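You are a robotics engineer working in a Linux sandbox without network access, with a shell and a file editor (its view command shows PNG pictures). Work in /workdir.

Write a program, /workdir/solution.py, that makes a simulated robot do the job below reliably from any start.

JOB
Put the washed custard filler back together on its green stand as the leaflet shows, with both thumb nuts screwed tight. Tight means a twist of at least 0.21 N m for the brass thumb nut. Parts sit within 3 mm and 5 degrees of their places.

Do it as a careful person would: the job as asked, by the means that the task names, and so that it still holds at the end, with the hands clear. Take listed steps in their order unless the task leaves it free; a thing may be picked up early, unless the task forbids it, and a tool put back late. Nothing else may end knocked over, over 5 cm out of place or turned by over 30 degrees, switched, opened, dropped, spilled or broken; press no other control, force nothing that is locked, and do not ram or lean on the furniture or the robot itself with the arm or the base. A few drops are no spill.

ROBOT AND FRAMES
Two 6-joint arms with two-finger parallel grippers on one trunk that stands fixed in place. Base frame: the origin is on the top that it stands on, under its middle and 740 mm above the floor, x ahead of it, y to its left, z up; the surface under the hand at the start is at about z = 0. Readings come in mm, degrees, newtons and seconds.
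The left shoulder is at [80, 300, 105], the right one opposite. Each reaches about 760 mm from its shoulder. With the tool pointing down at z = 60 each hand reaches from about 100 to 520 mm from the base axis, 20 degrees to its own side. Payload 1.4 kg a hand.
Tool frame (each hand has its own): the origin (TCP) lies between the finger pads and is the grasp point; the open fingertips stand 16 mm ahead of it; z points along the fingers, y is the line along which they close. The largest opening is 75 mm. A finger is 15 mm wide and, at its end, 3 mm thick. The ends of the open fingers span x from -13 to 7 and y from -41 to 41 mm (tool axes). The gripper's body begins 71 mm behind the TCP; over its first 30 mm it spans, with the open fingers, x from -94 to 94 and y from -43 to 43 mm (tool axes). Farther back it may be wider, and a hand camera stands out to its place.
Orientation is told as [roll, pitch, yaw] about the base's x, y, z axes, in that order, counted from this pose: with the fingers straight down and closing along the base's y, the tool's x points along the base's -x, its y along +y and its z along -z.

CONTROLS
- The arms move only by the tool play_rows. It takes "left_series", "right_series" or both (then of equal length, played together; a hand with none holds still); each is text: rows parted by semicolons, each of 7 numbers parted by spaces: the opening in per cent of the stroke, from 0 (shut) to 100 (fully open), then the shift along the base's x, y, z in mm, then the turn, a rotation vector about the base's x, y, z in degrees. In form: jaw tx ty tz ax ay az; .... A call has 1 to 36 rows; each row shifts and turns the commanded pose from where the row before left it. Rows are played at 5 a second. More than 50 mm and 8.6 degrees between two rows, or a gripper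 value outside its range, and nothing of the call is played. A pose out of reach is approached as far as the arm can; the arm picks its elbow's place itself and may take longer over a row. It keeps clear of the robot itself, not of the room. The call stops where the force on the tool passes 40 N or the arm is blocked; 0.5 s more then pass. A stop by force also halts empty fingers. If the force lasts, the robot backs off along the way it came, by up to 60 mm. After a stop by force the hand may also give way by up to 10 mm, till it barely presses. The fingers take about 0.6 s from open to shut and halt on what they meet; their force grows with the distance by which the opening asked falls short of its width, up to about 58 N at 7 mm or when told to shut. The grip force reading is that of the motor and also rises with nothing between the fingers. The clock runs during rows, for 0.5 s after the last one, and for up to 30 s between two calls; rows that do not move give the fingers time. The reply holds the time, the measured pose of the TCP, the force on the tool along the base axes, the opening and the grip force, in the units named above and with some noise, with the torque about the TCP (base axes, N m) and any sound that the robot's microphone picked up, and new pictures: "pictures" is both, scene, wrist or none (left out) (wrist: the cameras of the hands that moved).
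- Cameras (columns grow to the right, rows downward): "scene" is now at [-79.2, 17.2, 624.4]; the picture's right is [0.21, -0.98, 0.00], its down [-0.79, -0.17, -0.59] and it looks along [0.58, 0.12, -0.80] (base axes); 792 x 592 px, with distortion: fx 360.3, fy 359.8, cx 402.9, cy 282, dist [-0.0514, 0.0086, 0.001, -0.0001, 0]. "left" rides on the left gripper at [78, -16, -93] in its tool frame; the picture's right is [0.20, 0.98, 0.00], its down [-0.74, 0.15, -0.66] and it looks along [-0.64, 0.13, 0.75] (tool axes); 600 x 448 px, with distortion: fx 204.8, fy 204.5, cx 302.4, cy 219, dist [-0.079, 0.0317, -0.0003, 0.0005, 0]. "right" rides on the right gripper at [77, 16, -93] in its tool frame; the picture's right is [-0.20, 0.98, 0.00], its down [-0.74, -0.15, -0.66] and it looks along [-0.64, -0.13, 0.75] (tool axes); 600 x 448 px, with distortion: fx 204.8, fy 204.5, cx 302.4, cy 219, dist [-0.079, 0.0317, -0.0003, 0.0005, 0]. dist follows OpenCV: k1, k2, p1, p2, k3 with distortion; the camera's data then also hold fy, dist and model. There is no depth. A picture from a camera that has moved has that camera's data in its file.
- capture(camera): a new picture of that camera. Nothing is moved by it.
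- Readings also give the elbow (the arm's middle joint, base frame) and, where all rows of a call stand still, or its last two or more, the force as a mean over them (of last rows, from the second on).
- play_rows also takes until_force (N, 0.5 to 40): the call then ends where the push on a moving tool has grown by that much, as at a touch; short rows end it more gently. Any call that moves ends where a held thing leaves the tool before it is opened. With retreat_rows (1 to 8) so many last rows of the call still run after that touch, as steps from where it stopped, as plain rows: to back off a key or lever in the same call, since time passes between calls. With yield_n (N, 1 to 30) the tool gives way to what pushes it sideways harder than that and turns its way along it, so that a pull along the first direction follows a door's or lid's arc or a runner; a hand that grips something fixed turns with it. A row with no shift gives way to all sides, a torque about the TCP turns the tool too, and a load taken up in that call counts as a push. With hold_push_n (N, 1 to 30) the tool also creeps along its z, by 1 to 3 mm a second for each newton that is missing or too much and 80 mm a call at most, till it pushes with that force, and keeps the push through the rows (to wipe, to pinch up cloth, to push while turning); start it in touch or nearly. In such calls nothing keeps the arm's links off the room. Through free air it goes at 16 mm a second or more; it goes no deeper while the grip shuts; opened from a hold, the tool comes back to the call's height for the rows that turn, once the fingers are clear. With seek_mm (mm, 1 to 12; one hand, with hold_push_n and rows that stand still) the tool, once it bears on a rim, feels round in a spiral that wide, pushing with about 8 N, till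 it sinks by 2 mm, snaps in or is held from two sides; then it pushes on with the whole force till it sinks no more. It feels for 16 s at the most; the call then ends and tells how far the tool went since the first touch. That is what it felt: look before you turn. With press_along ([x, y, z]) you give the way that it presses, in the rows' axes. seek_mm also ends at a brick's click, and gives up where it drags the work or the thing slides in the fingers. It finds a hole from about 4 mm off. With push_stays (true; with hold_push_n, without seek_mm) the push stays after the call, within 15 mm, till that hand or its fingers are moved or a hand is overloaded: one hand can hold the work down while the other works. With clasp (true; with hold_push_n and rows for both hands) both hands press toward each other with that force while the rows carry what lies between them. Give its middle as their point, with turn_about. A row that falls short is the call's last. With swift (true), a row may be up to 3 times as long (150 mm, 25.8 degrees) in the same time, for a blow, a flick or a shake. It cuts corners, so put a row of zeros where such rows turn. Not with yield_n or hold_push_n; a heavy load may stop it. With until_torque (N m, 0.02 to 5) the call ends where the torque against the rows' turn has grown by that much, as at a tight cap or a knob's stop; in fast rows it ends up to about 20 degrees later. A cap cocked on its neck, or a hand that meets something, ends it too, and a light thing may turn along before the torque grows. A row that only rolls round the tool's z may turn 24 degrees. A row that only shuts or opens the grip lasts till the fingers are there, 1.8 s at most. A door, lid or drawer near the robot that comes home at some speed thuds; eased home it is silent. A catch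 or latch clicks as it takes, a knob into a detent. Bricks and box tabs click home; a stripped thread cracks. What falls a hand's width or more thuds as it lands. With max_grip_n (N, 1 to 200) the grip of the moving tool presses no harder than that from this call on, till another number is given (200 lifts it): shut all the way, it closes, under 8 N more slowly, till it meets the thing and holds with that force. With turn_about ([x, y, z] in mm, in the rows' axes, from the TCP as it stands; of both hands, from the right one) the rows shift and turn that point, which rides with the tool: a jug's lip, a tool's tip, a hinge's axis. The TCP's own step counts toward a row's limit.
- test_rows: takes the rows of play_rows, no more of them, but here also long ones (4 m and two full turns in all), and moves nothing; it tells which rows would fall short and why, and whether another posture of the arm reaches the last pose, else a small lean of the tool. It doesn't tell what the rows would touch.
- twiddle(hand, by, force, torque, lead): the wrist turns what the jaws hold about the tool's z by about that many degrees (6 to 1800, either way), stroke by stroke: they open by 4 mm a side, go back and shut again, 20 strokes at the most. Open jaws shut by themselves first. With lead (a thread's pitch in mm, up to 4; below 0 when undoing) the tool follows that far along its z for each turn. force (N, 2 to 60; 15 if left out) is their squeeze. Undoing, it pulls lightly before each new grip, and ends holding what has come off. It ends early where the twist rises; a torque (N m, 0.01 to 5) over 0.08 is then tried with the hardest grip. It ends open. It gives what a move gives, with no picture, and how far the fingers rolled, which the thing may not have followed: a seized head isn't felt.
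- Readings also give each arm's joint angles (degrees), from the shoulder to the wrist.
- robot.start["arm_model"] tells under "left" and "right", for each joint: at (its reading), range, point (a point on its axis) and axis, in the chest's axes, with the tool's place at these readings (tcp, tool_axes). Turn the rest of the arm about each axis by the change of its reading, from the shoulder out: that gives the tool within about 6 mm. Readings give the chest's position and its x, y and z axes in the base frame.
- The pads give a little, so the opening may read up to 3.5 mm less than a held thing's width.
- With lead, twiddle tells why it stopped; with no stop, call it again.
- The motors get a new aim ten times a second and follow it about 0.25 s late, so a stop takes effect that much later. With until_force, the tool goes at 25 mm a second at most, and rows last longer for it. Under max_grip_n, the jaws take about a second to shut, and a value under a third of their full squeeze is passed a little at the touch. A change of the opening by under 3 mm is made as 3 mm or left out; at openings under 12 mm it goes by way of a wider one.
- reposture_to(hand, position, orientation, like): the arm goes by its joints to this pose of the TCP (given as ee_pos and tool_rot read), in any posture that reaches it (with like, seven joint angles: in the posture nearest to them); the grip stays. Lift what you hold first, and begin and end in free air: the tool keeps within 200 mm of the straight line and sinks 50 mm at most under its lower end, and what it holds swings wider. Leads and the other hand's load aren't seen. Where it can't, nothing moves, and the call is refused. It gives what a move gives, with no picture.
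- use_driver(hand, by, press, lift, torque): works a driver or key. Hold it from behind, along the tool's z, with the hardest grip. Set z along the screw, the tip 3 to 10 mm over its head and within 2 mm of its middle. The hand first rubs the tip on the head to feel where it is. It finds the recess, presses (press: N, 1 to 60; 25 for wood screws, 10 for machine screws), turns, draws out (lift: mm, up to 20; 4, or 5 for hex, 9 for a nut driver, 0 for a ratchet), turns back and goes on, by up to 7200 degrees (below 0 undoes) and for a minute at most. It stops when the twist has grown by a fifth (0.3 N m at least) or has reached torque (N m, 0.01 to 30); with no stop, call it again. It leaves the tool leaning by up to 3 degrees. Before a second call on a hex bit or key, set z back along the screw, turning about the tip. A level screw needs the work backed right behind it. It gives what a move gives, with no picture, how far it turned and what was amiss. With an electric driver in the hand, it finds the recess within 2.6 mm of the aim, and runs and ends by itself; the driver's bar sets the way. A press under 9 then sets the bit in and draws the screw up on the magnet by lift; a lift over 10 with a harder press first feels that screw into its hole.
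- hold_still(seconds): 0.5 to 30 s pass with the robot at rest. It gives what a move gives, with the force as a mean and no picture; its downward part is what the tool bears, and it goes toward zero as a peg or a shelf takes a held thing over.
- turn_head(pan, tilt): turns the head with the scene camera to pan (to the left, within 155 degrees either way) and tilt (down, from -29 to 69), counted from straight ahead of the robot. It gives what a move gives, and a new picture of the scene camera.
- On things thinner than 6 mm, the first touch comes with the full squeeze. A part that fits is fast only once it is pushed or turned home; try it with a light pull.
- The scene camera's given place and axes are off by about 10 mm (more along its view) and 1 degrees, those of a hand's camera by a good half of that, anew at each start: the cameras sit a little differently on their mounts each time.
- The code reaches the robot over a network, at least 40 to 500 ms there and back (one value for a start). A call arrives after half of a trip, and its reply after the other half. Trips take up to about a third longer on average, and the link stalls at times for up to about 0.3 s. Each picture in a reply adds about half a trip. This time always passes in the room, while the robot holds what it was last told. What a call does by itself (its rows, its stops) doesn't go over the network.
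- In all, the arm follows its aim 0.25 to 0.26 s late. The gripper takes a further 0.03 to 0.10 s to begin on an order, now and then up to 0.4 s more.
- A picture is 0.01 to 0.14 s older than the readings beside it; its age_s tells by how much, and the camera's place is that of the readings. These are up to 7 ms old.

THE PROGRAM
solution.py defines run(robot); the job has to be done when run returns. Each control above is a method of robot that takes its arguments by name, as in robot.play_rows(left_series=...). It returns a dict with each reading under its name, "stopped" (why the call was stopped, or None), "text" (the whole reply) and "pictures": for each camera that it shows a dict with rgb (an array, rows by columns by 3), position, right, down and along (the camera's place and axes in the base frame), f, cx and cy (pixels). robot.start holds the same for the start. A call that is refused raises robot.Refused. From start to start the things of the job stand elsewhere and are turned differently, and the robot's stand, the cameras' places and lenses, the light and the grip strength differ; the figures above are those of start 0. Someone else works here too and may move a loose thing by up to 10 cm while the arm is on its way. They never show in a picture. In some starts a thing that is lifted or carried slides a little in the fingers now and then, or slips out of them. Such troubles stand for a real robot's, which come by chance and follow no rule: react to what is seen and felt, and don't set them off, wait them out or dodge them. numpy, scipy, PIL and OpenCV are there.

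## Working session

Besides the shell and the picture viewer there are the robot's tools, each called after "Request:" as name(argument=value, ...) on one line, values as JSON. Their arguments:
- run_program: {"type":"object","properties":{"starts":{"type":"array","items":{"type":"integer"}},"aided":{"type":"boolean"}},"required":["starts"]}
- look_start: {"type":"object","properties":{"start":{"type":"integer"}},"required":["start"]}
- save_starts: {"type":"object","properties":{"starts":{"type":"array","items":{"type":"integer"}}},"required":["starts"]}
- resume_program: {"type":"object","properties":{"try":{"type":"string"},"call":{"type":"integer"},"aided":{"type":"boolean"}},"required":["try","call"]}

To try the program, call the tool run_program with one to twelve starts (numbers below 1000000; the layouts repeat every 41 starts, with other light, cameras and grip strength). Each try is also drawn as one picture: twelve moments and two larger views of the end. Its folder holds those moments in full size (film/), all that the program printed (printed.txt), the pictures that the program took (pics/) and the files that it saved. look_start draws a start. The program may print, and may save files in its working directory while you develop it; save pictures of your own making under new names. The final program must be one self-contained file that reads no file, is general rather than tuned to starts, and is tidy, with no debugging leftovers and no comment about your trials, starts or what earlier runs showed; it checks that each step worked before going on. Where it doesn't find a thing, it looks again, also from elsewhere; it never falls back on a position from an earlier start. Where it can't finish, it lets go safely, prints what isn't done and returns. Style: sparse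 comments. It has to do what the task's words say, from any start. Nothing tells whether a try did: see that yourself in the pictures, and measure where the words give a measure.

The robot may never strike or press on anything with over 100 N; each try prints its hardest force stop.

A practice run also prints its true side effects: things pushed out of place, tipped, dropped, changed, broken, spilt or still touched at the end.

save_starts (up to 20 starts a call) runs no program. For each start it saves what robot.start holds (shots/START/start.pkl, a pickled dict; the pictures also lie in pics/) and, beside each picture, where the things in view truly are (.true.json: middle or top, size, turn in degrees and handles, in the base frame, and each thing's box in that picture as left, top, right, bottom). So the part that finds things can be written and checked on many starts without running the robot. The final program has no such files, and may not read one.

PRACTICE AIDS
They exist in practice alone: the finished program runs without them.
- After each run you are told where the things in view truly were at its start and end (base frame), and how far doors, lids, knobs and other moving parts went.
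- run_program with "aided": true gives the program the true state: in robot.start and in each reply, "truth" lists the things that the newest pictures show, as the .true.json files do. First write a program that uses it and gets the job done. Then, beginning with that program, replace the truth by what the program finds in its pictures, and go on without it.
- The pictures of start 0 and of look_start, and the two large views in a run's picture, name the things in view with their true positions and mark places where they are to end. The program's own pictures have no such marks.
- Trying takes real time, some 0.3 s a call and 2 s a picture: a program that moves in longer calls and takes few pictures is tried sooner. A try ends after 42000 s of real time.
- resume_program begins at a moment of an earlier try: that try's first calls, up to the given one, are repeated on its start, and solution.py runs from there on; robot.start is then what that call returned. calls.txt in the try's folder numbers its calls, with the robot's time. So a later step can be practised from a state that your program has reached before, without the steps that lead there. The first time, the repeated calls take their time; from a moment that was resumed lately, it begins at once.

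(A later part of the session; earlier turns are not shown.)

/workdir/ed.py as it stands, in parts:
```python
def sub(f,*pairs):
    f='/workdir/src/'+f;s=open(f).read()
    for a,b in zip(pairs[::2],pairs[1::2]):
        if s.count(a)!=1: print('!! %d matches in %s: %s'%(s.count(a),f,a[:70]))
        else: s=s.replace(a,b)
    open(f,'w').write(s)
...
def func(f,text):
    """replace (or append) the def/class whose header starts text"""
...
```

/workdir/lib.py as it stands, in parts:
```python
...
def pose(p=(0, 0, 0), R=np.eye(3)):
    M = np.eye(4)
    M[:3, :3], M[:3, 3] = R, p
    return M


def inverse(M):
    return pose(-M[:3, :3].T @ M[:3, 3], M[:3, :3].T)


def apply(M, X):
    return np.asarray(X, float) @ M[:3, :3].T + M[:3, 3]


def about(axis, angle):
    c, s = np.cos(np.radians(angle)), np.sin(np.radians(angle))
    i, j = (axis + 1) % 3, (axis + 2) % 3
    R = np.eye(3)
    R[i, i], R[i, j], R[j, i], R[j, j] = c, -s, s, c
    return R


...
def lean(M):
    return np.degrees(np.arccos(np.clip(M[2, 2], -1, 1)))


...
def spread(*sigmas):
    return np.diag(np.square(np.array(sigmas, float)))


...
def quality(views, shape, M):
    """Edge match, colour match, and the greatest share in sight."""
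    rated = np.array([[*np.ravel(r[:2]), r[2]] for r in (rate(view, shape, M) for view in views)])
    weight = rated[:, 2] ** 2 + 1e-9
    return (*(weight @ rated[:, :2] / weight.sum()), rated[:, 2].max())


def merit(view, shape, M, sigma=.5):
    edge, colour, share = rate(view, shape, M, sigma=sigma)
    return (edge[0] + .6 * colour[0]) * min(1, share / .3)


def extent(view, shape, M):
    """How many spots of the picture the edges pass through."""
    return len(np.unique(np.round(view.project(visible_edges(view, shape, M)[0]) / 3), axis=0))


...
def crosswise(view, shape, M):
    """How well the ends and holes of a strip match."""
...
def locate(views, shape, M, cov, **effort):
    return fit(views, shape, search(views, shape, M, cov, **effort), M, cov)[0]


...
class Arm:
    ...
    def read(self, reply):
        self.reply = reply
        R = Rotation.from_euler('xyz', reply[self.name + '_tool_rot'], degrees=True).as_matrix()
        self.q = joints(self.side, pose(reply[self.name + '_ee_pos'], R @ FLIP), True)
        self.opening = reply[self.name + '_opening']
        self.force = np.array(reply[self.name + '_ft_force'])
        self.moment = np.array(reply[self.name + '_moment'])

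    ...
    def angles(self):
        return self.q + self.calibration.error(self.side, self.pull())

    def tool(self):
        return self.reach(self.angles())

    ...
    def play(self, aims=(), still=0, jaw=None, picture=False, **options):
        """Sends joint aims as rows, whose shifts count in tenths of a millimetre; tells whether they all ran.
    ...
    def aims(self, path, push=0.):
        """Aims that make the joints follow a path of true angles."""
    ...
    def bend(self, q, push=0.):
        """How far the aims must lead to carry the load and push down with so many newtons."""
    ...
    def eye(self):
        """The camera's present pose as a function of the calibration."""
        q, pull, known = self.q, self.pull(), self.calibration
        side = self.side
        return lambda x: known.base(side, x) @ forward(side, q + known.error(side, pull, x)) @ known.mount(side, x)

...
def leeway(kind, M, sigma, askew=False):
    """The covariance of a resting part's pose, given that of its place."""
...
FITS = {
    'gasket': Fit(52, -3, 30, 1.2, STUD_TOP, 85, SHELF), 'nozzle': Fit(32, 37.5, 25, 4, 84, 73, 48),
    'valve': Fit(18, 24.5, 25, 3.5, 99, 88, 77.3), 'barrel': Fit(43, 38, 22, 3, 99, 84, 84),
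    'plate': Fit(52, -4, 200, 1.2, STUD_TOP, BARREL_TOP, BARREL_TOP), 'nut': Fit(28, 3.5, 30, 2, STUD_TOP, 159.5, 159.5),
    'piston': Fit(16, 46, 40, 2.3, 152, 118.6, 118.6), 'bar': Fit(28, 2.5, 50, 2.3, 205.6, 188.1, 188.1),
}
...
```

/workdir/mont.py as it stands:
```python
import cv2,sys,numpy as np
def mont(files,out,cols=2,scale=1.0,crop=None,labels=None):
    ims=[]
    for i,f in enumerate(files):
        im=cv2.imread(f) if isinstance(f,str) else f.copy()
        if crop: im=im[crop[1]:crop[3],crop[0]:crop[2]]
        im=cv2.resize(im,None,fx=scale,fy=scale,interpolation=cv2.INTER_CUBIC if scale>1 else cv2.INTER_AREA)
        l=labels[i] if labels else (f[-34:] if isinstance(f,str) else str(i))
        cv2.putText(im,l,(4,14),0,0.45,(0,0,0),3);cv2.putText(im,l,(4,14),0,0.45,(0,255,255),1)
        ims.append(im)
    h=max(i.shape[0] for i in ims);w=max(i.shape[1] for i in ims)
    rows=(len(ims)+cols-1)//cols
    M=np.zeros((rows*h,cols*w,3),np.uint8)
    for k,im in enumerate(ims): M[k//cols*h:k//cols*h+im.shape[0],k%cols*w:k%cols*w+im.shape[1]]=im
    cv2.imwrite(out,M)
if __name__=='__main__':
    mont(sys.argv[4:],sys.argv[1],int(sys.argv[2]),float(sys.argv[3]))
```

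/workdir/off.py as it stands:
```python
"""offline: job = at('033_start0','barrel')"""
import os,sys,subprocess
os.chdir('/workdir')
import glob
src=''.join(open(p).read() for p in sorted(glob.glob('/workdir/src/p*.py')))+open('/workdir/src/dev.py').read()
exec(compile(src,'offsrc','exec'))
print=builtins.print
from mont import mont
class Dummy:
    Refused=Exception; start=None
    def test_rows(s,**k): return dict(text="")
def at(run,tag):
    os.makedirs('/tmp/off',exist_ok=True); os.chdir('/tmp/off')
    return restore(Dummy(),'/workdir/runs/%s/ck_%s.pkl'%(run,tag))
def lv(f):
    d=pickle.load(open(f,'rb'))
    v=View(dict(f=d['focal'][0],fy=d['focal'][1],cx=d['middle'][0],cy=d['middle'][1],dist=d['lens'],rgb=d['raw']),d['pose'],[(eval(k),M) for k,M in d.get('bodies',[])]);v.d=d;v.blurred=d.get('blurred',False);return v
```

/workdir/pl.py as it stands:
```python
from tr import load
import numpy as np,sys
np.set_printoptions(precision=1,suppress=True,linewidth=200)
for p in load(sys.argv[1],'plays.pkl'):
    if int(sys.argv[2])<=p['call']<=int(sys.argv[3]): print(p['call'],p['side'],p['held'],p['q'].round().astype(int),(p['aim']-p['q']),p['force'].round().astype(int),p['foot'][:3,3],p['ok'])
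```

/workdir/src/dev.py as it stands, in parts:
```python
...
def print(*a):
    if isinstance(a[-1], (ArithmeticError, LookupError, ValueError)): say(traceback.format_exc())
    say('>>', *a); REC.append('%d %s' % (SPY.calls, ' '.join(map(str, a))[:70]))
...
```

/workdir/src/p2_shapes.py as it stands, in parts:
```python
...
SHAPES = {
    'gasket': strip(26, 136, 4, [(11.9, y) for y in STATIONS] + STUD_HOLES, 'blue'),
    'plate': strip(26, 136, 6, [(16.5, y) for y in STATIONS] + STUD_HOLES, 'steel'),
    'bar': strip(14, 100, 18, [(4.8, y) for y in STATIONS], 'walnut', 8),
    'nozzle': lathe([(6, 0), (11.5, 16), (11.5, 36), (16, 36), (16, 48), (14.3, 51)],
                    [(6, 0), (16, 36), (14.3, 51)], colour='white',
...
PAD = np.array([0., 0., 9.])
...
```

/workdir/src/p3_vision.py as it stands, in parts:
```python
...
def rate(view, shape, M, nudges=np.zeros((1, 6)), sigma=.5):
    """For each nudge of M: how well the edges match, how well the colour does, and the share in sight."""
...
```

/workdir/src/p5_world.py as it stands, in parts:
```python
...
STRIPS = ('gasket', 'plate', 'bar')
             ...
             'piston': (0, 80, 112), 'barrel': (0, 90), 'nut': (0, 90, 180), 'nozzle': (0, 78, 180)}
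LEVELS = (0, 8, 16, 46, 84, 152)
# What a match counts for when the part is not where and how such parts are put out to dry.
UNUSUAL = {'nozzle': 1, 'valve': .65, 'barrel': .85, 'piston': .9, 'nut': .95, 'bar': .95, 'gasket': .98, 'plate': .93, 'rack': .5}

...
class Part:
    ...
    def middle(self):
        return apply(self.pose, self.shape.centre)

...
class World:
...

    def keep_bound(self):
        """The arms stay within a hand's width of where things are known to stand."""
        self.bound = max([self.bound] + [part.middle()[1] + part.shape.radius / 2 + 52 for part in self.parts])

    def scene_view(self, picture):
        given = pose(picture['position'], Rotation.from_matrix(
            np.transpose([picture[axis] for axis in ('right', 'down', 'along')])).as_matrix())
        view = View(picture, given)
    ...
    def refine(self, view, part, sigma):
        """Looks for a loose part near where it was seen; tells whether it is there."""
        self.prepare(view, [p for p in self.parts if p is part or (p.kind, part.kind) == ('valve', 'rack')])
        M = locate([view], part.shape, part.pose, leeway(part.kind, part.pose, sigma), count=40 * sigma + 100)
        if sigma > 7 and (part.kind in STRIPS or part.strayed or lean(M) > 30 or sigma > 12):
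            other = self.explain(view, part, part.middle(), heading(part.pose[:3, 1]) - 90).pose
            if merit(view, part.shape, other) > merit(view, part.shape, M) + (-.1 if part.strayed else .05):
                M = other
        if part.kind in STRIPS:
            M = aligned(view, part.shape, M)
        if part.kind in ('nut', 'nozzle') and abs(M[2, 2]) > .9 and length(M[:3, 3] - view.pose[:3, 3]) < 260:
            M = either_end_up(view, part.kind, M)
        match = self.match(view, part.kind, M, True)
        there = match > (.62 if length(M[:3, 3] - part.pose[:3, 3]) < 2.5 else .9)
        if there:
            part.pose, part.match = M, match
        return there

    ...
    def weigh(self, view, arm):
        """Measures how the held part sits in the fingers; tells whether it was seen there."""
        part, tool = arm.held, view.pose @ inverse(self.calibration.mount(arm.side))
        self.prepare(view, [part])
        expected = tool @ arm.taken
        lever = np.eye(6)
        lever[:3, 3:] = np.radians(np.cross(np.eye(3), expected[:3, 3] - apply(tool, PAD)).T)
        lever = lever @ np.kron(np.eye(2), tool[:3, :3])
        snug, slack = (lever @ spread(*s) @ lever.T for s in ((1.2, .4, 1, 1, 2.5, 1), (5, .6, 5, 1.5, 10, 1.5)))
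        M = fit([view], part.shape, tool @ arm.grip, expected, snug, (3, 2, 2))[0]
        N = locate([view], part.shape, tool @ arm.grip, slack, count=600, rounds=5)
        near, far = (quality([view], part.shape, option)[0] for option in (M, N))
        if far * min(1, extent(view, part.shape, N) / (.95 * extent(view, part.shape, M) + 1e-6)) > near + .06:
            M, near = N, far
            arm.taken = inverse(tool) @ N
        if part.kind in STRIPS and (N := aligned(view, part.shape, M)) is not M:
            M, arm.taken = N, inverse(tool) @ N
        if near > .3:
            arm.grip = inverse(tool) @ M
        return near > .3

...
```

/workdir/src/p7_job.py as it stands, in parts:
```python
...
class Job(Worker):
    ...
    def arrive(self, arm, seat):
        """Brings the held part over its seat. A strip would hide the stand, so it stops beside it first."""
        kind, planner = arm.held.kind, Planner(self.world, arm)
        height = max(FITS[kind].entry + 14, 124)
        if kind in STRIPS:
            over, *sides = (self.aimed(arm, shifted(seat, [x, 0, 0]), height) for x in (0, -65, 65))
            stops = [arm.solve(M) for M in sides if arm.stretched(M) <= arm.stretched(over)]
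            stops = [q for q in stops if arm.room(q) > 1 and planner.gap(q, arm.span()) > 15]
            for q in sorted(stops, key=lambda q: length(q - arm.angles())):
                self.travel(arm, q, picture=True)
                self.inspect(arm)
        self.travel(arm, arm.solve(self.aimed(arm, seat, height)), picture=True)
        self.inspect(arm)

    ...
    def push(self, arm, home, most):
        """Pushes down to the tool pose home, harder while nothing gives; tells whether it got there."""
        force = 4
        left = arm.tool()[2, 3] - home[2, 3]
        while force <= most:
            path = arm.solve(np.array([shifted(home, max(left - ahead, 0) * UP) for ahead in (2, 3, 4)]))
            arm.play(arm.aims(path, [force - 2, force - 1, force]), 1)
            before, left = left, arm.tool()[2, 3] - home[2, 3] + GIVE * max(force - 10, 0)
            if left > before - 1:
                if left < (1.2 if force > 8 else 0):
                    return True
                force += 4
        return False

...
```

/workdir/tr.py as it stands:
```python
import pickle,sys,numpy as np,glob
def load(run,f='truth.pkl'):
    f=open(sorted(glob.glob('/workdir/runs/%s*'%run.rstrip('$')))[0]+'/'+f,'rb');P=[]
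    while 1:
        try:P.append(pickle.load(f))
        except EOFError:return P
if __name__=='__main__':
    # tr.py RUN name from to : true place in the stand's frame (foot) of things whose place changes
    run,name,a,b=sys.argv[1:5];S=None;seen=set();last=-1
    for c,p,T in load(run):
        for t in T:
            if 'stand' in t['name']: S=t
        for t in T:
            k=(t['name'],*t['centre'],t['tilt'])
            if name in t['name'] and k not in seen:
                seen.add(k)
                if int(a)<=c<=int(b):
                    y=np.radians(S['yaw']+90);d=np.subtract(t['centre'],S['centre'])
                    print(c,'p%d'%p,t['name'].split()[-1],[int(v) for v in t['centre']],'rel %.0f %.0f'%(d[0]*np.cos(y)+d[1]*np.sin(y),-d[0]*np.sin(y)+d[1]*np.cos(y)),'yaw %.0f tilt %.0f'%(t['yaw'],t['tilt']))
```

```bash
cd /workdir; awk -F'[][ ]' '$2>=150 && $2<=190' runs/062_start155/log.txt | cut -c1-220; echo; awk -F'[][ ]' '$2>=545' runs/062_start149/log.txt | cut -c1-160; echo;  awk -F'[][ ]' '$2>=495' runs/062_start158/log.txt | cut -c1-160
```

```text
[152 524s p53]    q valve True [0.71 0.78 0.59]
[152 524s p53] on_seat ('valve', -76.0, 0.2)
[152 524s p53] checkpoint valve
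[159 546s p55] pick ('barrel', 'right', [60.0, 120.0, 1.0], '17')
[160 550s p56] >> the right arm was stopped: it fell short
[166 566s p57] enter ('barrel', array([-0.,  0.,  0.]))
[168 574s p57] lower [  9.9 -69.1  92.1]
[172 588s p59] >> a place is out of reach
[182 620s p61] enter ('barrel', array([-1.1, -0.1, -0. ]))
[183 622s p61] lower [ -2.4 -77.7  83.6]
[186 626s p62]    q barrel True [0.89 0.33 1.  ]
[186 626s p62] on_seat ('barrel', -76.0, 0.7)

[545 1608s p114]    q piston True [0.69 0.74 0.58]
[545 1608s p114] on_seat ('piston', 0.0, -0.2)
[545 1608s p114] checkpoint piston
[554 1636s p116] pick ('bar', 'right', [488.0, -425.0, 2.0], '35/0')
[555 1639s p117] !! play_rows stopped in row 9 (right hand): the held thing left the tool; the commanded pose is now the measured one {}
[555 1639s p117] >> the bar is not in the fingers
[559 1646s p118] doubt ('bar', [531.0, -352.0, 9.0], 'let_go')
[559 1646s p118] let_go None
[559 1646s p118] scan hand ['bar'] -> ['bar'] 0.8s
[561 1653s p119] adopt bar [ 533. -415.    9.] lean 1 match 1.73
[561 1653s p119] scan head ['bar'] -> [] 1.5s
[562 1660s p120] examine ('bar', [537.0, -419.0, 11.0], 1, 1.9)
[571 1686s p123] pick ('bar', 'right', [535.0, -417.0, 2.0], '17/-1')
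[580 1712s p125] put_down None
[580 1712s p125] relay ('bar', True, [261.0, -361.0, 25.0], 0)
[581 1718s p126] examine ('bar', [261.0, -360.0, 25.0], 0, 1.8)
[589 1752s p129] >> the bar is not in the fingers
[593 1758s p130] doubt ('bar', [256.0, -283.0, 26.0], 'let_go')
[593 1758s p130] let_go None
[593 1758s p130] adopt bar [ 260. -365.   25.] lean 1 match 1.56
[593 1758s p130] scan hand ['bar'] -> [] 2.2s
[594 1766s p131] examine ('bar', [262.0, -366.0, 25.0], 0, 1.8)
[603 1796s p133] pick ('bar', 'right', [262.0, -367.0, 16.0], '35/-1')
[610 1826s p138] enter ('bar', array([-1. ,  0.5,  0. ]))
[611 1828s p138] push True
[614 1833s p139]    q bar True [0.83 0.81 0.92]
[614 1833s p139] on_seat ('bar', 0.0, 0.1)
[614 1833s p139] checkpoint bar
[615 1839s p139] >> The filler is together and both nuts are tight.

[497 1314s p111]    q piston True [0.75 0.68 0.63]
[497 1314s p111] on_seat ('piston', -76.0, -0.8)
[497 1314s p111] checkpoint piston
[499 1327s p112] >> the bar cannot be taken as planned
[508 1348s p114] pick ('bar', 'right', [471.0, -282.0, 13.0], '0/-0')
[509 1355s p114] !! play_rows stopped in row 30 (right hand): the held thing left the tool; the commanded pose is now the measured one {}
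[509 1355s p114] >> the bar is not in the fingers
[513 1360s p115] doubt ('bar', [317.0, -213.0, 9.0], 'let_go')
[513 1360s p115] let_go None
[513 1360s p115] adopt bar [ 315. -211.   24.] lean 1 match 1.71
[513 1360s p115] scan hand ['bar'] -> [] 1.5s
[514 1368s p116] examine ('bar', [317.0, -211.0, 25.0], 0, 1.8)
[517 1380s p118] gauge True [0.75 0.08 0.63] jump [ 1.86 -1.44 -1.21 -0.19 -0.01 -0.2 ] stand [387.62 118.32] 3.95
[521 1388s p118] pick ('bar', 'right', [316.0, -210.0, 17.0], '53/14')
[526 1406s p121] enter ('bar', array([-0.3, -0.3,  0. ]))
[530 1411s p121] push True
[533 1417s p122]    q bar False [0.57 0.17 1.  ]
[534 1423s p123]    q bar True [0.79 0.78 1.  ]
[534 1423s p123] on_seat ('bar', 0.0, -0.6)
[534 1423s p123] checkpoint bar
[535 1428s p123] >> The filler is together and both nuts are tight.
```

```bash
cd /workdir; cat > fl.py <<'E'
from tr import load
import numpy as np,sys,glob
np.set_printoptions(precision=1,suppress=True,linewidth=200)
for p in load(sys.argv[1],'follow.pkl'):
    if int(sys.argv[2])<=p['call']<=int(sys.argv[3]): print(p['call'],p['side'],p['held'],p['q'].round().astype(int),p['miss'],p['n'],p['ok'],round(p['unsure'],2),round(float(p['room']),1))
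E
python fl.py 062_start155 153 183; python pl.py 062_start155 156 172; ls runs/062_start152/o/12[678]* runs/062_start149/o/12[6-9]*
```

```text
153 -1 None [ 87  27  70  68  82 -18] [-1.5  0.4 -0.   0.1  0.2  0.5] 20 True 0.05 16.5
154 -1 None [ 86  26  75  63  81 -19] [-0.2  0.8  0.7  0.   0.   0.6] 4 True 0.05 21.7
155 -1 None [ 88  26  78  61  83 -17] [ 1.3 -0.1  0.6  0.1 -0.3 -0.3] 9 True 0.05 24.2
156 -1 None [ 88  27  84  54  82 -17] [-0.2 -1.1 -0.3 -0.4  0.1 -0.1] 7 True 0.05 31.2
157 -1 None [ 88  27  86  52  82 -17] [ 0.9  0.2  0.   0.3  0.2 -0.1] 8 True 0.05 32.5
160 -1 barrel [30 19 70 74 85  1] [-3.9 22.5  2.2  3.9  0.3  1.1] 20 False 0.05 9.0
162 -1 barrel [ 18  12  79  75  80 -26] [-0.8  2.9  1.3  1.  -0.   0. ] 8 True 1.55 9.2
163 -1 barrel [ 17  11  82  72  79 -27] [ 5.3  1.6  1.8  0.2 -1.3 -0. ] 9 True 0.53 11.4
164 -1 barrel [ 17  11  82  73  79 -27] [ 5.7  1.6  1.7  0.2 -1.1  0.1] 9 True 0.32 11.4
170 -1 barrel [73 39 58 69 85 -2] [-5.1 -1.8 -2.4 -1.2  0.5  0.1] 22 True 1.02 17.1
171 -1 barrel [73 37 61 66 86 -1] [ 1.6 -3.3 -1.2 -0.8  0.1 -0.4] 9 True 0.45 19.8
172 -1 barrel [74 37 61 65 86 -1] [-0.9 -0.3 -0.4 -0.2 -0.2  0.1] 8 True 0.29 19.8
174 -1 barrel [-3 10 87 83 60 90] [-0.4 -2.8 -4.1  0.1  0.9 -0.3] 25 True 0.22 2.1
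175 -1 barrel [-2  9 92 79 61 90] [-1.2 -1.8 -1.9 -0.2  0.3  0.1] 10 True 0.17 6.3
176 -1 barrel [-2  9 91 79 60 91] [-0.1 -0.1  7.   0.8 -0.5 -0.5] 8 True 0.15 6.3
180 -1 barrel [-2 10 92 78 62 90] [ 1.   0.8 -5.  -0.3  0.4  0.5] 10 True 1.13 6.0
181 -1 barrel [-2  9 92 79 61 91] [-0.6 -0.8  0.2 -0.1 -0.1 -0.4] 9 True 0.47 6.0
156 -1 None [ 88  27  84  54  82 -17] [ 0.4  1.   1.  -1.1 -0.7 -0.8] [0 1 0] [-321.   231.5   52.5] True
157 -1 None [ 88  27  86  52  82 -17] [ 0.5  1.3  0.5 -0.3  0.8  0.7] [0 0 1] [-320.   232.9   46.9] True
158 -1 None [ 88  28  86  52  83 -17] [ 0.3  0.6  0.6 -0.3  0.3  0.4] [0 0 0] [-321.6  232.4   42.2] True
159 -1 barrel [ 87  27  77  61  83 -17] [-0.3 -1.9 -0.5  0.1  0.1  0.1] [ 0  2 -2] [-321.   232.9   41.8] True
160 -1 barrel [30 19 70 74 85  1] [-1.4  0.7  1.4  1.8  3.5 -0.7] [-1  3  3] [ -4.5  25.8 126.4] True
161 -1 barrel [30 19 70 74 85  1] [-0.2  0.4  0.3  0.3  0.7 -0.4] [-1  0 -2] [ -2.6  21.9 126.3] True
162 -1 barrel [ 18  12  79  75  80 -26] [-0.4 -1.2  0.8  0.6  0.1 -1. ] [3 2 2] [ -1.  -71.7 125.4] True
163 -1 barrel [ 17  11  82  72  79 -27] [ 0.3 -1.5  1.2  0.3  0.5  0.7] [4 1 2] [  7. -74. 106.] True
164 -1 barrel [ 17  11  82  73  79 -27] [ 0.3 -1.8  1.7  0.5  0.5  0.8] [4 1 3] [  7.  -74.  105.8] True
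165 -1 barrel [ 17  10  86  68  79 -26] [ 0.1 -1.1  1.6  1.7  0.5  0.6] [4 2 2] [  9.3 -71.2  95. ] True
166 -1 barrel [ 16  10  87  68  78 -27] [-0.4  2.   1.6  3.1  0.  -0.5] [2 2 6] [ 10.  -69.4  92.5] True
167 -1 barrel [ 16  10  87  67  78 -27] [-0.3  1.4  2.1  1.9  1.3  0.7] [ 1  1 11] [ 10.4 -69.   92.5] True
168 -1 barrel [ 16  10  87  67  78 -27] [-0.4  1.4  0.2  1.1 -0.1 -0.3] [-3  1  2] [  9.9 -69.1  92.1] True
169 -1 barrel [ 17  11  82  73  78 -27] [-0.   0.7 -1.3 -0.3 -0.4 -0. ] [-4 -1 -3] [  4.4 -72.6 107.7] True
170 -1 barrel [73 39 58 69 85 -2] [-0.1  0.5 -0.2 -2.  -0.8  0.3] [-1 -3 -1] [-209.9  259.1   32.2] True
171 -1 barrel [73 37 61 66 86 -1] [ 0.6 -2.2  1.  -1.5  0.6  0.6] [1 4 1] [-203.9  259.4   26.7] True
172 -1 barrel [74 37 61 65 86 -1] [ 0.3 -2.1  0.9 -1.2  0.5  0.6] [2 4 2] [-206.8  263.4   27.6] True
runs/062_start149/o/126_bar.jpg
runs/062_start149/o/127_bar.jpg
runs/062_start149/o/129_bar.jpg
runs/062_start149/o/129_stand.jpg
runs/062_start152/o/126_bar.jpg
runs/062_start152/o/126_stand.jpg
runs/062_start152/o/127_bar.jpg
runs/062_start152/o/128_bar.jpg
```

```bash
cd /workdir; python tr.py 062_start155 barrel 158 184 | grep -v "31\] " | cut -c1-150; python mont.py /tmp/m.png 3 0.6 runs/062_start149/o/12[679]_bar.jpg runs/062_start152/o/12[678]_bar.jpg runs/062_start155/o/05[679]_held.jpg
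```

```text
159 p55 barrel [61, 122, 50] rel -318 232 yaw -122 tilt 0
160 p56 barrel [379, -87, 135] rel 0 23 yaw 164 tilt 9
162 p57 barrel [387, -172, 137] rel 8 -62 yaw 177 tilt 30
163 p57 barrel [392, -175, 133] rel 13 -65 yaw 176 tilt 31
165 p57 barrel [395, -171, 124] rel 16 -61 yaw 175 tilt 37
166 p57 barrel [396, -169, 121] rel 17 -59 yaw 175 tilt 38
168 p57 barrel [396, -169, 121] rel 17 -59 yaw 175 tilt 39
169 p57 barrel [392, -172, 137] rel 13 -62 yaw 175 tilt 37
170 p57 barrel [176, 163, 59] rel -203 273 yaw -154 tilt 34
171 p58 barrel [179, 164, 54] rel -200 274 yaw -155 tilt 35
172 p59 barrel [177, 167, 55] rel -202 277 yaw -154 tilt 36
173 p59 barrel [177, 167, 54] rel -202 277 yaw -154 tilt 36
174 p60 barrel [381, -183, 155] rel 2 -73 yaw 42 tilt 11
175 p60 barrel [381, -183, 137] rel 2 -73 yaw 42 tilt 11
176 p60 barrel [382, -181, 146] rel 3 -71 yaw 42 tilt 11
177 p60 barrel [380, -180, 132] rel 1 -70 yaw 43 tilt 7
178 p60 barrel [380, -180, 132] rel 1 -70 yaw 43 tilt 6
179 p61 barrel [379, -180, 137] rel 0 -70 yaw 43 tilt 5
180 p61 barrel [381, -184, 132] rel 2 -74 yaw 43 tilt 3
181 p61 barrel [380, -186, 137] rel 1 -76 yaw 43 tilt 3
182 p61 barrel [378, -185, 124] rel -1 -75 yaw 43 tilt 3
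183 p61 barrel [378, -186, 117] rel -1 -76 yaw 43 tilt 3
184 p61 barrel [378, -187, 117] rel -1 -77 yaw 43 tilt 3
```

View /tmp/m.png

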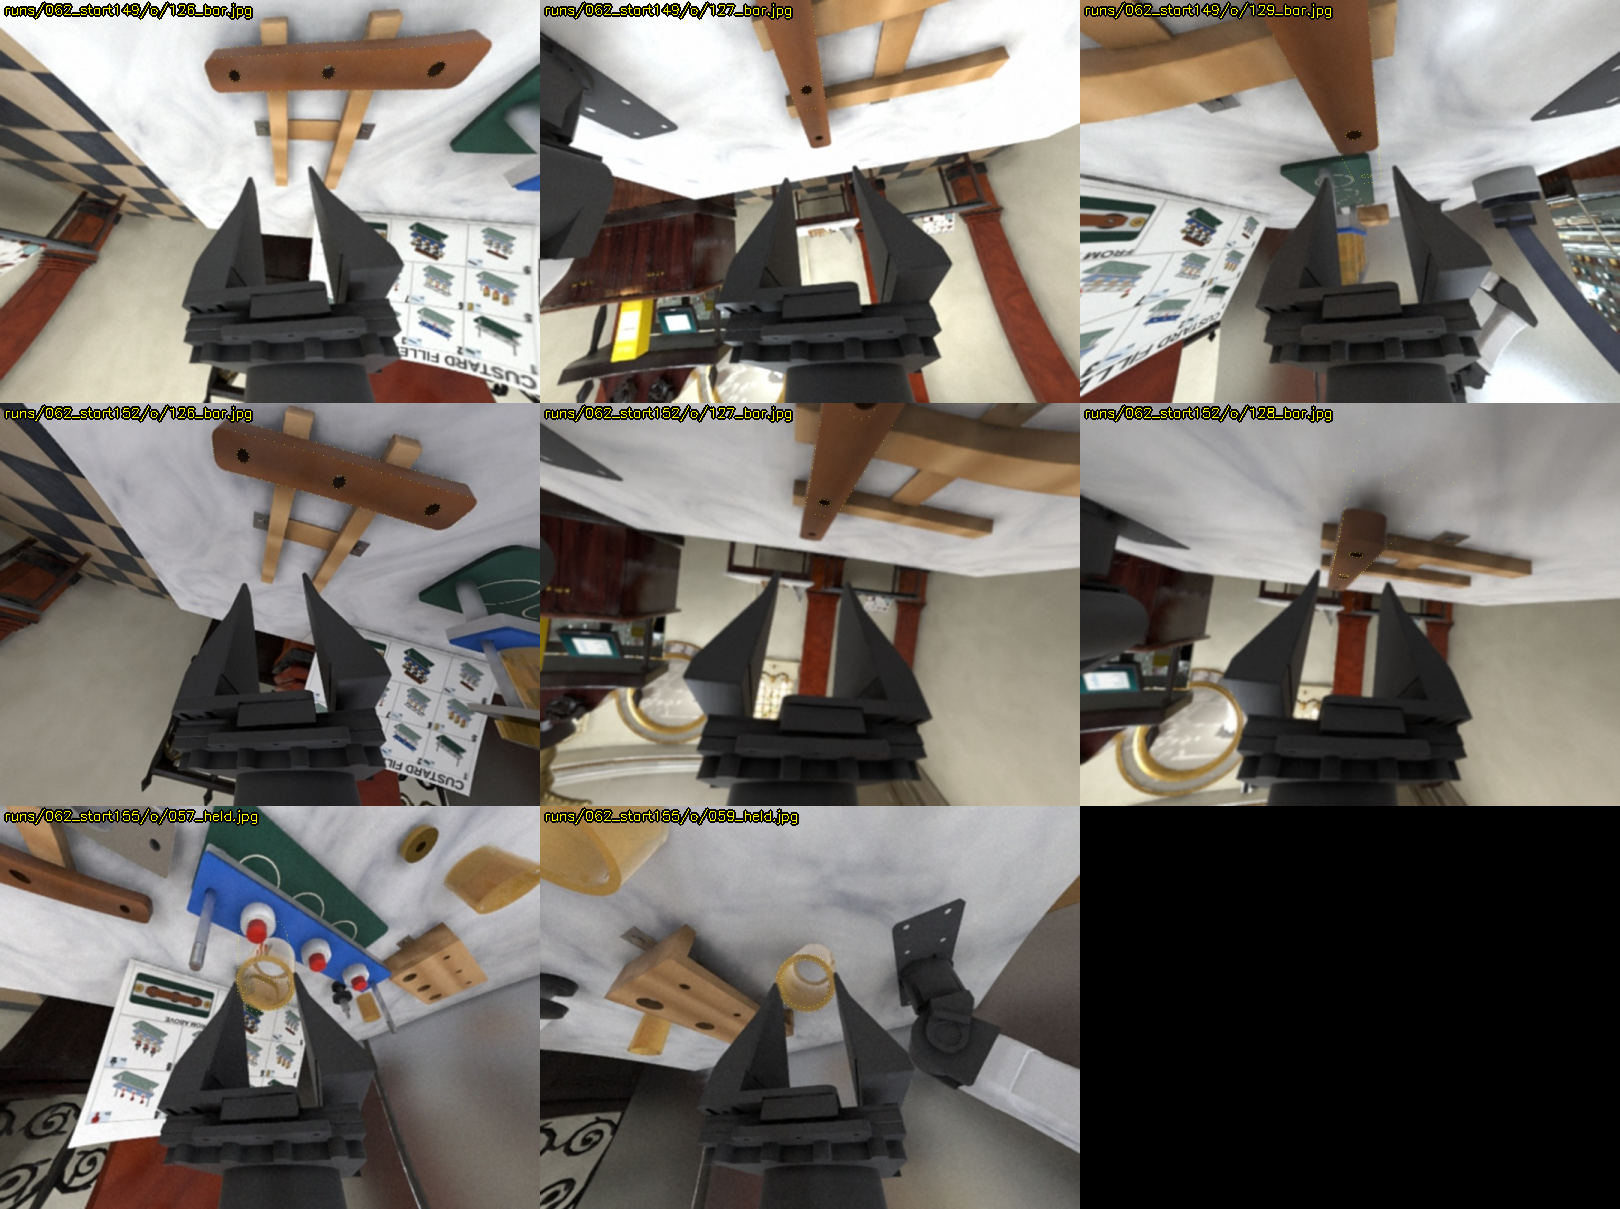

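```bash
cd /workdir; sed -n '/^def visible_edges/,$p' src/p3*.py
```

```text
def visible_edges(view, shape, M):
    curves = shape.outline(apply(inverse(M), view.pose[:3, 3]))
    X, D = apply(M, curves[:, :3]), curves[:, 3:] @ M[:3, :3].T
    seen = view.shows(X)
    return X[seen], D[seen], seen.mean() if len(seen) else 0.


def colour_probes(view, shape, M):
    """Points that should show the shape's colour, and points around them that should not."""
    eye, P = apply(inverse(M), view.pose[:3, 3]), shape.painted.probes
    inside = shape.painted.hides(2 * P - eye, eye)
    usable = view.shows(apply(M, P))
    if shape.painted is not shape:
        usable &= ~shape.hides(P + 25 * (eye - P) / length(eye - P)[:, None], eye)
    return apply(M, P[usable & inside]), apply(M, P[usable & ~inside])


def rate(view, shape, M, nudges=np.zeros((1, 6)), sigma=.5):
    """For each nudge of M: how well the edges match, how well the colour does, and the share in sight."""
    turns = turn(nudges[:, 3:]).transpose(0, 2, 1)

    def pixels(X):
        return view.project((X - M[:3, 3]) @ turns + M[:3, 3] + nudges[:, None, :3])

    X, D, share = visible_edges(view, shape, M)
    edge, colour = np.zeros((2, len(nudges)))
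    if len(X) < 6:
        return edge, colour, 0.
    skip = len(X) // 160 + 1 if len(nudges) > 1 else 1
    X, n = X[::skip], view.normals(X[::skip], D[::skip])[1]
    edge = (sample(view.grain(sigma), pixels(X)) * doubled(n)).sum(2).mean(1)
    if not len(shape.cones):
        # A flat part seen edge-on would match any pair of lines.
        eye = apply(inverse(M), view.pose[:3, 3]) - shape.centre
        edge *= min(1, .65 + abs(eye[2]) / length(eye[::2]))
    if shape.colour:
        for points, sign in zip(colour_probes(view, shape, M), (1, -.6)):
            if len(points):
                colour += sign * sample(view.tint(shape.colour, sigma), pixels(points)).mean(1)
    return edge, colour, share


def search(views, shape, M, cov, count=400, rounds=4):
    """The best matching pose near M, by narrowing rounds of random tries."""
    start, loose = M, np.linalg.inv(cov)
    scale = max(view.focal[0] / length(view.pose[:3, 3] - M[:3, 3]) for view in views)
    for _ in range(rounds):
        blurred = scale * (np.sqrt(np.trace(cov[:3, :3])) + np.radians(np.sqrt(cov[5, 5])) * shape.radius / 2) / 5
        sigma = min((.5, 1, 2, 4), key=lambda s: abs(np.log(s / blurred)))
        nudges = RNG.multivariate_normal(np.zeros(6), cov, count)
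        nudges[0] = 0
        away = nudges + offset(M, start)
        score = -.002 * (away @ loose * away).sum(1)
        rated = [rate(view, shape, M, nudges, sigma) for view in views]
        total = sum(share for _, _, share in rated) + 1e-6
        score += sum((edge + .6 * colour) * share for edge, colour, share in rated) / total
        best = nudges[np.argsort(-score)[:max(6, count // 40)]]
        M, cov = nudge(M, (best[0] + best.mean(0)) / 2), np.cov(best.T) + cov / 12
    return M


def fit(views, shape, M, prior, cov, reaches=(4, 3, 2, 2)):
    """Refines M on the edges, given a prior pose; also returns what the pictures alone tell of it."""
    loose, known = np.linalg.inv(cov), np.zeros((6, 6))
    for reach in reaches:
        rows = [np.zeros((0, 8))]
        for view in views:
            X, D, _ = visible_edges(view, shape, M)
            if len(X):
                u, n = view.normals(X, D)
                slope = np.stack([((view.project(X + .01 * e) - u) * n).sum(1) for e in np.eye(3)], 1) / .01
                rows.append(np.c_[slope, np.radians(np.cross(X - M[:3, 3], slope)),
                                  np.transpose(view.nearest_edges(u, n, reach))])
        rows = np.vstack(rows)
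        J, miss, weight = rows[:, :6], rows[:, 6], rows[:, 7]
        d = np.zeros(6)
        for width in reach * np.array([1, .5, .3, .25, .25]):
            w = weight / (1 + ((miss - J @ d) / width) ** 2) / .8 ** 2
            known = J.T @ (J * w[:, None])
            d = np.linalg.solve(known + loose, J.T @ (w * miss) + loose @ offset(prior, M))
        M = nudge(M, d)
    return M, known


def quality(views, shape, M):
    """Edge match, colour match, and the greatest share in sight."""
    rated = np.array([[*np.ravel(r[:2]), r[2]] for r in (rate(view, shape, M) for view in views)])
    weight = rated[:, 2] ** 2 + 1e-9
    return (*(weight @ rated[:, :2] / weight.sum()), rated[:, 2].max())


def merit(view, shape, M, sigma=.5):
    edge, colour, share = rate(view, shape, M, sigma=sigma)
    return (edge[0] + .6 * colour[0]) * min(1, share / .3)


def extent(view, shape, M):
    """How many spots of the picture the edges pass through."""
    return len(np.unique(np.round(view.project(visible_edges(view, shape, M)[0]) / 3), axis=0))


def slid(view, shape, M):
    """The best place for a strip along its own line, which its long edges leave open."""
    places = [M @ pose([0, y, 0]) for y in range(-84, 85, 6)]
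    return max(places, key=lambda place: merit(view, shape, place, 1))


def crosswise(view, shape, M):
    """How well the ends and holes of a strip match."""
    X, D, _ = visible_edges(view, shape, M)
    across = abs(D @ M[:3, 1]) < .95 * length(D)
    if not across.any():
        return 0.
    u, n = view.normals(X[across], D[across])
    return max((sample(view.grain(1), u[None]) * doubled(n)).sum() / (len(u) + 25), 0)


def aligned(view, shape, M):
    """M, or the place along a strip's own line where its ends and holes match far better."""
    best = max((M @ pose([0, y, 0]) for y in range(-50, 51, 2)), key=lambda place: crosswise(view, shape, place))
    return best if crosswise(view, shape, best) > 2 * crosswise(view, shape, M) + .09 else M


def locate(views, shape, M, cov, **effort):
    return fit(views, shape, search(views, shape, M, cov, **effort), M, cov)[0]


def patches(view, colour, height, size):
    """Places (x, y, yaw) where an oblong of this colour and size may lie at this height, the likeliest first."""
    long = size[1] > 60
    cell = 4 if long else 3
    x, y = np.mgrid[-60:760:cell, -700:860:cell].astype(float)
    grid = np.dstack([x, y, 0 * x + height])
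    u, distance = view.project(grid), length(grid - view.pose[:3, 3])
    seen = view.frames(grid) & (distance < (3.6 if long or view.blurred else 2.1) * view.focal[0])
    top = np.float32(sample(view.tint('pale' if colour == 'white' else colour, 1), u) * seen)
    yaws, heat = np.arange(0, 180, 6) if long else np.zeros(1), []
    if colour == 'white':
        bright = blur(sample(view.cached('tones', view.tones)[..., 2], u).clip(-1, .3), 3)
        heat = [10 * blur(sample(view.relief(), u), 3) * blur(top, 3) ** 3 * np.exp(2 * bright)
                * np.sqrt(view.focal[0] / distance)]
    else:
        n = int(np.hypot(*size) / 2 / cell) + 5
        square = np.dstack([*np.mgrid[-n:n + 1, -n:n + 1] * cell, np.zeros((2 * n + 1,) * 2)])
        for yaw in yaws:
            out = (abs(square @ about(2, yaw))[..., :2] - np.divide(size, 2)).max(2)
            core, rim = out <= 0, (out > 3) & (out < 15)
            heat.append(cv2.filter2D(top, -1, np.float32(core / core.sum() - .8 * rim / rim.sum())))
    best, heat = np.argmax(heat, 0), np.float32(np.max(heat, 0))
    peaks = (heat >= cv2.dilate(heat, np.ones((11, 11)))) & (heat > .1)
    return np.c_[x[peaks], y[peaks], yaws[best[peaks]]][np.argsort(-heat[peaks])]
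```

```bash
cd /workdir; cat > /tmp/a.py <<'E'
from off import *
for f in ['062_start149/v/127','062_start149/v/129','062_start152/v/127','062_start152/v/128']:
    v=lv('runs/'+f+'_bar.pkl');M=v.d['M'];sh=SHAPES['bar'];t=[t for t in v.d['truth'] if t['name'].endswith('bar')][0]
    e=M[:3,:3].T@(t['centre']-apply(M,sh.centre));N=M@pose([0,e[1],0]);N=locate([v],sh,N,leeway('bar',N,3))
    print(f,e,[(round(merit(v,sh,P),2),np.round(quality([v],sh,P),2).tolist(),round(crosswise(v,sh,P),2)) for P in (M,N)])
for f in sorted(glob.glob('runs/062_start155/v/0[56]*held_barrel.pkl')):
    v=lv(f);M=v.d['M'];sh=SHAPES['barrel'];tool=v.d['tool'];out=[]
    lever = np.eye(6);lever[:3, 3:] = np.radians(np.cross(np.eye(3), M[:3, 3] - apply(tool, PAD)).T);lever = lever @ np.kron(np.eye(2), tool[:3, :3])
    for a in (-40,-20,0,20,40):
        S=tool@pose(PAD,about(1,a))@pose(-PAD)@inverse(tool)@M
        N=locate([v],sh,S,lever@spread(5,.6,5,1.5,10,1.5)@lever.T,count=600,rounds=5);out.append((round(lean(N)),*np.round(quality([v],sh,N),2).tolist(),extent(v,sh,N)))
    print(f[-19:],round(lean(M)),np.round(quality([v],sh,M),2),out)
E
./py /tmp/a.py
```

```text
062_start149/v/127 [ -1.95 -70.62   0.1 ] [(np.float64(1.34), [0.84, 0.83, 0.38], np.float64(0.2)), (np.float64(1.32), [0.88, 0.73, 0.72], np.float64(0.35))]
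062_start149/v/129 [ -0.57 -72.47  -1.34] [(np.float64(0.82), [0.49, 0.55, 0.76], np.float64(0.11)), (np.float64(1.49), [0.93, 0.93, 0.41], np.float64(0.25))]
062_start152/v/127 [ -2.21 -71.81  -0.74] [(np.float64(1.26), [0.78, 0.81, 0.46], np.float64(0.17)), (np.float64(1.21), [0.85, 0.59, 0.75], np.float64(0.33))]
062_start152/v/128 [ -3.44 -71.69   1.81] [(np.float64(0.65), [0.54, 0.19, 0.9], np.float64(0.22)), (np.float64(0.82), [0.7, 0.19, 0.94], np.float64(0.26))]
057_held_barrel.pkl 1 [0.33 0.49 0.88] [(47, 0.64, 0.72, 0.9, 60), (46, 0.64, 0.72, 0.9, 60), (45, 0.66, 0.71, 0.9, 59), (30, 0.33, 0.49, 0.84, 58), (37, 0.39, 0.41, 0.78, 50)]
059_held_barrel.pkl 46 [0.76 0.65 0.9 ] [(60, 0.75, 0.62, 0.9, 60), (59, 0.76, 0.6, 0.9, 60), (46, 0.76, 0.64, 0.89, 58), (46, 0.76, 0.65, 0.9, 58), (46, 0.75, 0.66, 0.9, 59)]
060_held_barrel.pkl 1 [0.79 0.47 0.9 ] [(14, 0.76, 0.44, 0.9, 61), (5, 0.77, 0.44, 0.89, 57), (8, 0.77, 0.38, 0.91, 68), (1, 0.78, 0.47, 0.89, 58), (11, 0.84, 0.34, 0.91, 69)]
061_held_barrel.pkl 3 [0.81 0.41 0.9 ] [(12, 0.84, 0.38, 0.91, 62), (11, 0.83, 0.38, 0.91, 60), (5, 0.83, 0.42, 0.9, 66), (5, 0.83, 0.42, 0.9, 66), (17, 0.67, 0.27, 0.91, 70)]
065_held_barrel.pkl 1 [0.55 0.88 0.87] [(3, 0.51, 0.88, 0.87, 101), (1, 0.56, 0.88, 0.87, 101), (1, 0.55, 0.88, 0.87, 101), (26, 0.42, 0.87, 0.89, 66), (32, 0.37, 0.87, 0.68, 44)]
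```

```bash
cd /workdir; grep -l crack runs/0[4-6]*/log.txt; grep -ho "'heard': '[^']*'" runs/0[56]*/log.txt | sort | uniq -c; grep -h "tighten" runs/062*/log.txt | awk '{printf "%s ",$NF}'; cat > /tmp/e.py <<'E'
from ed import *
sub('p3_vision.py','''def merit(view, shape, M, sigma=.5):
    edge, colour, share = rate(view, shape, M, sigma=sigma)
    return (edge[0] + .6 * colour[0]) * min(1, share / .3)
''','''def merit(view, shape, M, sigma=.5):
    edge, colour, share = rate(view, shape, M, sigma=sigma)
    ends = 0 if len(shape.cones) else crosswise(view, shape, M)
    return (edge[0] + .6 * colour[0]) * min(1, share / .3) + ends
''')
func('p5_world.py','''
    def keep_bound(self):
        """The arms stay within a hand's width of where things are known to lie, and off the fridge beside the rack."""
        edges = [apply(part.pose, part.shape.corners)[:, 1].max() + 55 for part in self.parts]
        fridge = [part.middle()[1] + RACK_TO_FRIDGE for part in self.parts if part.kind == 'rack']
        self.bound = min([max(self.bound, *edges), *fridge])
''')
sub('p5_world.py',"LEVELS = (0, 8, 16, 46, 84, 152)\n","LEVELS = (0, 8, 16, 46, 84, 152)\nRACK_TO_FRIDGE = 265\n",
"(-.1 if part.strayed else .05)","(-.1 if part.strayed and sigma > 8 else .05)",
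'''        N = locate([view], part.shape, tool @ arm.grip, slack, count=600, rounds=5)
        near, far = (quality([view], part.shape, option)[0] for option in (M, N))
        if far * min(1, extent(view, part.shape, N) / (.95 * extent(view, part.shape, M) + 1e-6)) > near + .06:
            M, near = N, far
            arm.taken = inverse(tool) @ N
''','''        near = quality([view], part.shape, M)[0]
        for swivel, lead in (0, .06), (-25, .15), (25, .15):
            if swivel and (near > .5 or part.kind in STRIPS):
                break
            start = tool @ pose(PAD, about(1, swivel)) @ pose(-PAD) @ arm.grip
            N = locate([view], part.shape, start, slack, count=600, rounds=5)
            far = quality([view], part.shape, N)[0]
            if far * min(1, extent(view, part.shape, N) / (.95 * extent(view, part.shape, M) + 1e-6)) > near + lead:
                M, near, arm.taken = N, far, inverse(tool) @ N
''')
sub('p7_job.py',"height = max(FITS[kind].entry + 14, 124)","height = max(FITS[kind].entry + 14, 132)",
'''        while force <= most:
''','''        while force <= most and abs(arm.bend(arm.angles(), force)).max() < 21:
''',
'''            arm.play(arm.aims(path, [force - 2, force - 1, force]), 1)
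''','''            if not arm.play(arm.aims(path, [force - 2, force - 1, force]), 1):
                break
''')
E
./py /tmp/e.py && python build.py dev.py x0.py && python lint.py; cat t4.py | head -30; head -3 t5.py t6.py t1.py t2.py
```

```text
     13 'heard': 'thud'
202 3 8 177 30 2 191 9 12 196 3 14 208 56 3 276 7 7 180 14 3 287 175 289 3 197 2 17 2 185 3 3 unused globals set()
attrs never set ['cost', 'simplices', 'width', 'OPEN', 'start', 'SLACK', 'search', 'STIFFNESS', 'Refused', 'turn_head', 'DRIFT', 'STAND', 'entry', 'play_rows', 'test_rows', 'SAG', 'FRICTION', 'catch', 'equations', 'SCENE', 'groups', 'CENTRES']
attrs never read ['force']
long lines 13
from sim import *
TT=(10,17,24,28,31,35,38,45)
for s in map(int,sys.argv[1:]):
    job=world(s);w=job.world
    steps=[('gasket',0)]+[(k,y) for k in('nozzle','valve','barrel') for y in STATIONS]+[('plate',0)]+[('nut',y) for y in STUDS]+[('piston',y) for y in STATIONS]+[('bar',0)]
    for kind,y in steps:
        entry,height=FITS[kind][3:];rise=entry-height+20
        P=[p for p in w.parts if p.kind==kind and p.seat is None]
        if not P: P=[Part(kind,pose())];w.parts+=P
        p=P[0]
        if kind in STRIPS:
            o=[]
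            for a in job.arms:
                pl=Planner(w,a,(),PARK);pc=Planner(w,a,[p],PARK)
                def code(pl,M,op,rise):
                    r=''
                    for t in TT:
                        T=np.array([M@holding(kind,yaw,t) for yaw in(-90,90)]);st=pl.strain(T,rise)
                        r+='.' if not np.isfinite(st).any() else 'Y' if any(np.isfinite(c) and np.isfinite(pl.crowding(m,op,rise)) for c,m in zip(st,T)) else 'c'
                    return r
                o.append(a.name[0]+' '+code(pl,p.pose,open_width(kind),45)+'>'+code(pc,job.calibration.stand()@pose([0,0,height]),open_width(kind,12),rise))
            print(s if kind=='gasket' else '',kind[0],'  '.join(o),end=' |')
        p.seat=pose([0,y,height if kind!='nut' else 152])
    print()
==> t5.py <==
from sim import *
for a in sys.argv[1:]:
    s,kind=a.split(':');job=world(int(s));w=job.world

==> t6.py <==
from why import *
g=np.random.default_rng(int(sys.argv[1]))
for s in map(int,sys.argv[1:]):

==> t1.py <==
from off import *
job=at('036_start0','plate');w=job.world
for part in [p for p in w.parts if p.kind=='nut']:

==> t2.py <==
from prof4 import *
f=lambda p:([(p['rt'],0),(p['rb'],p['zt']),(p['rb'],p['zh']),(p['rh'],p['zh']),(p['rh'],p['zc']),(p['top'],p['H'])],[(p['rt'],0),(p['rh'],p['zh']),(p['top'],p['H']),(p['rh'],p['zc'])])
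p0=dict(rt=2,rb=3.7,zt=3,zh=22,rh=9,zc=33.3,top=7.5,H=35);N=lathe(*f(p0));items=[];up=pose([0,0,22])
```

```bash
cd /workdir; cat > tw.py <<'E'
from tr import load
import numpy as np,sys,glob,re
for d in sorted(sum((glob.glob('runs/%s*'%a) for a in sys.argv[1:]),[])):
    L=open(d+'/log.txt').read();T=[(int(a),int(b)) for a,b in re.findall(r'\[(\d+) \S+ \S+\] tighten (\d+)',L)];R=re.findall(r'\[(\d+) \S+ \S+\] run_down',L)
    if not T: continue
    P=load(d[5:],'plays.pkl');a=int(R[-1]);out=[]
    for c,n in T:
        m=np.array([p['moment'][2] for p in P if a+6<p['call']<=c]);a=c
        out.append('%d:%.2f'%(n,m.max())+('(free %.2f)'%np.median(m[:len(m)//2]) if n>100 else ''))
    print(d[5:],*out)
E
python tw.py 055 061 062
```

```text
055_start1 186:0.52(free 0.12) 5:0.52 5:0.51
055_start11 167:0.51(free 0.09) 3:0.69 12:0.46
055_start14 171:0.48(free 0.09) 5:0.56 9:0.46
055_start2 372:0.51(free 0.08) 2:0.74 12:0.50
055_start23 193:0.55(free 0.10) 3:0.78 86:0.50 3:0.71
055_start24 241:0.45(free 0.06) 191:0.54(free 0.16) 3:0.70
055_start27 317:0.54(free 0.08) 3:0.50 16:0.52 4:0.56
061_start12 176:0.56(free 0.09) 13:0.53 2:0.56
061_start15 260:0.52(free 0.09) 14:0.55 14:0.43
061_start16 191:0.51(free 0.07) 25:0.51 10:0.55
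061_start18 186:0.57(free 0.10) 14:0.51 3:0.51
061_start25 186:0.52(free 0.11) 8:0.54 7:0.50
061_start3 181:0.55(free 0.09) 14:0.60 2:0.53
061_start7 184:0.50(free 0.09) 53:0.62 2:0.58
062_start130 202:0.51(free 0.10) 3:0.52 8:0.45
062_start149 177:0.56(free 0.06) 30:0.43 2:0.70
062_start151 191:0.50(free 0.10) 9:0.61 12:0.52
062_start152 196:0.50(free 0.07) 3:0.58 14:0.51
062_start153 208:0.51(free 0.09) 56:0.47 3:0.54
062_start154 276:0.50(free 0.08) 7:0.52 7:0.53
062_start155 180:0.51(free 0.10) 14:0.50 3:0.56
062_start156 287:0.53(free 0.07) 175:0.51(free 0.15) 289:0.51(free 0.11) 3:0.53
062_start157 197:0.53(free 0.11) 2:0.52 17:0.53 2:0.56
062_start158 185:0.55(free 0.09) 3:0.60 3:0.53
```

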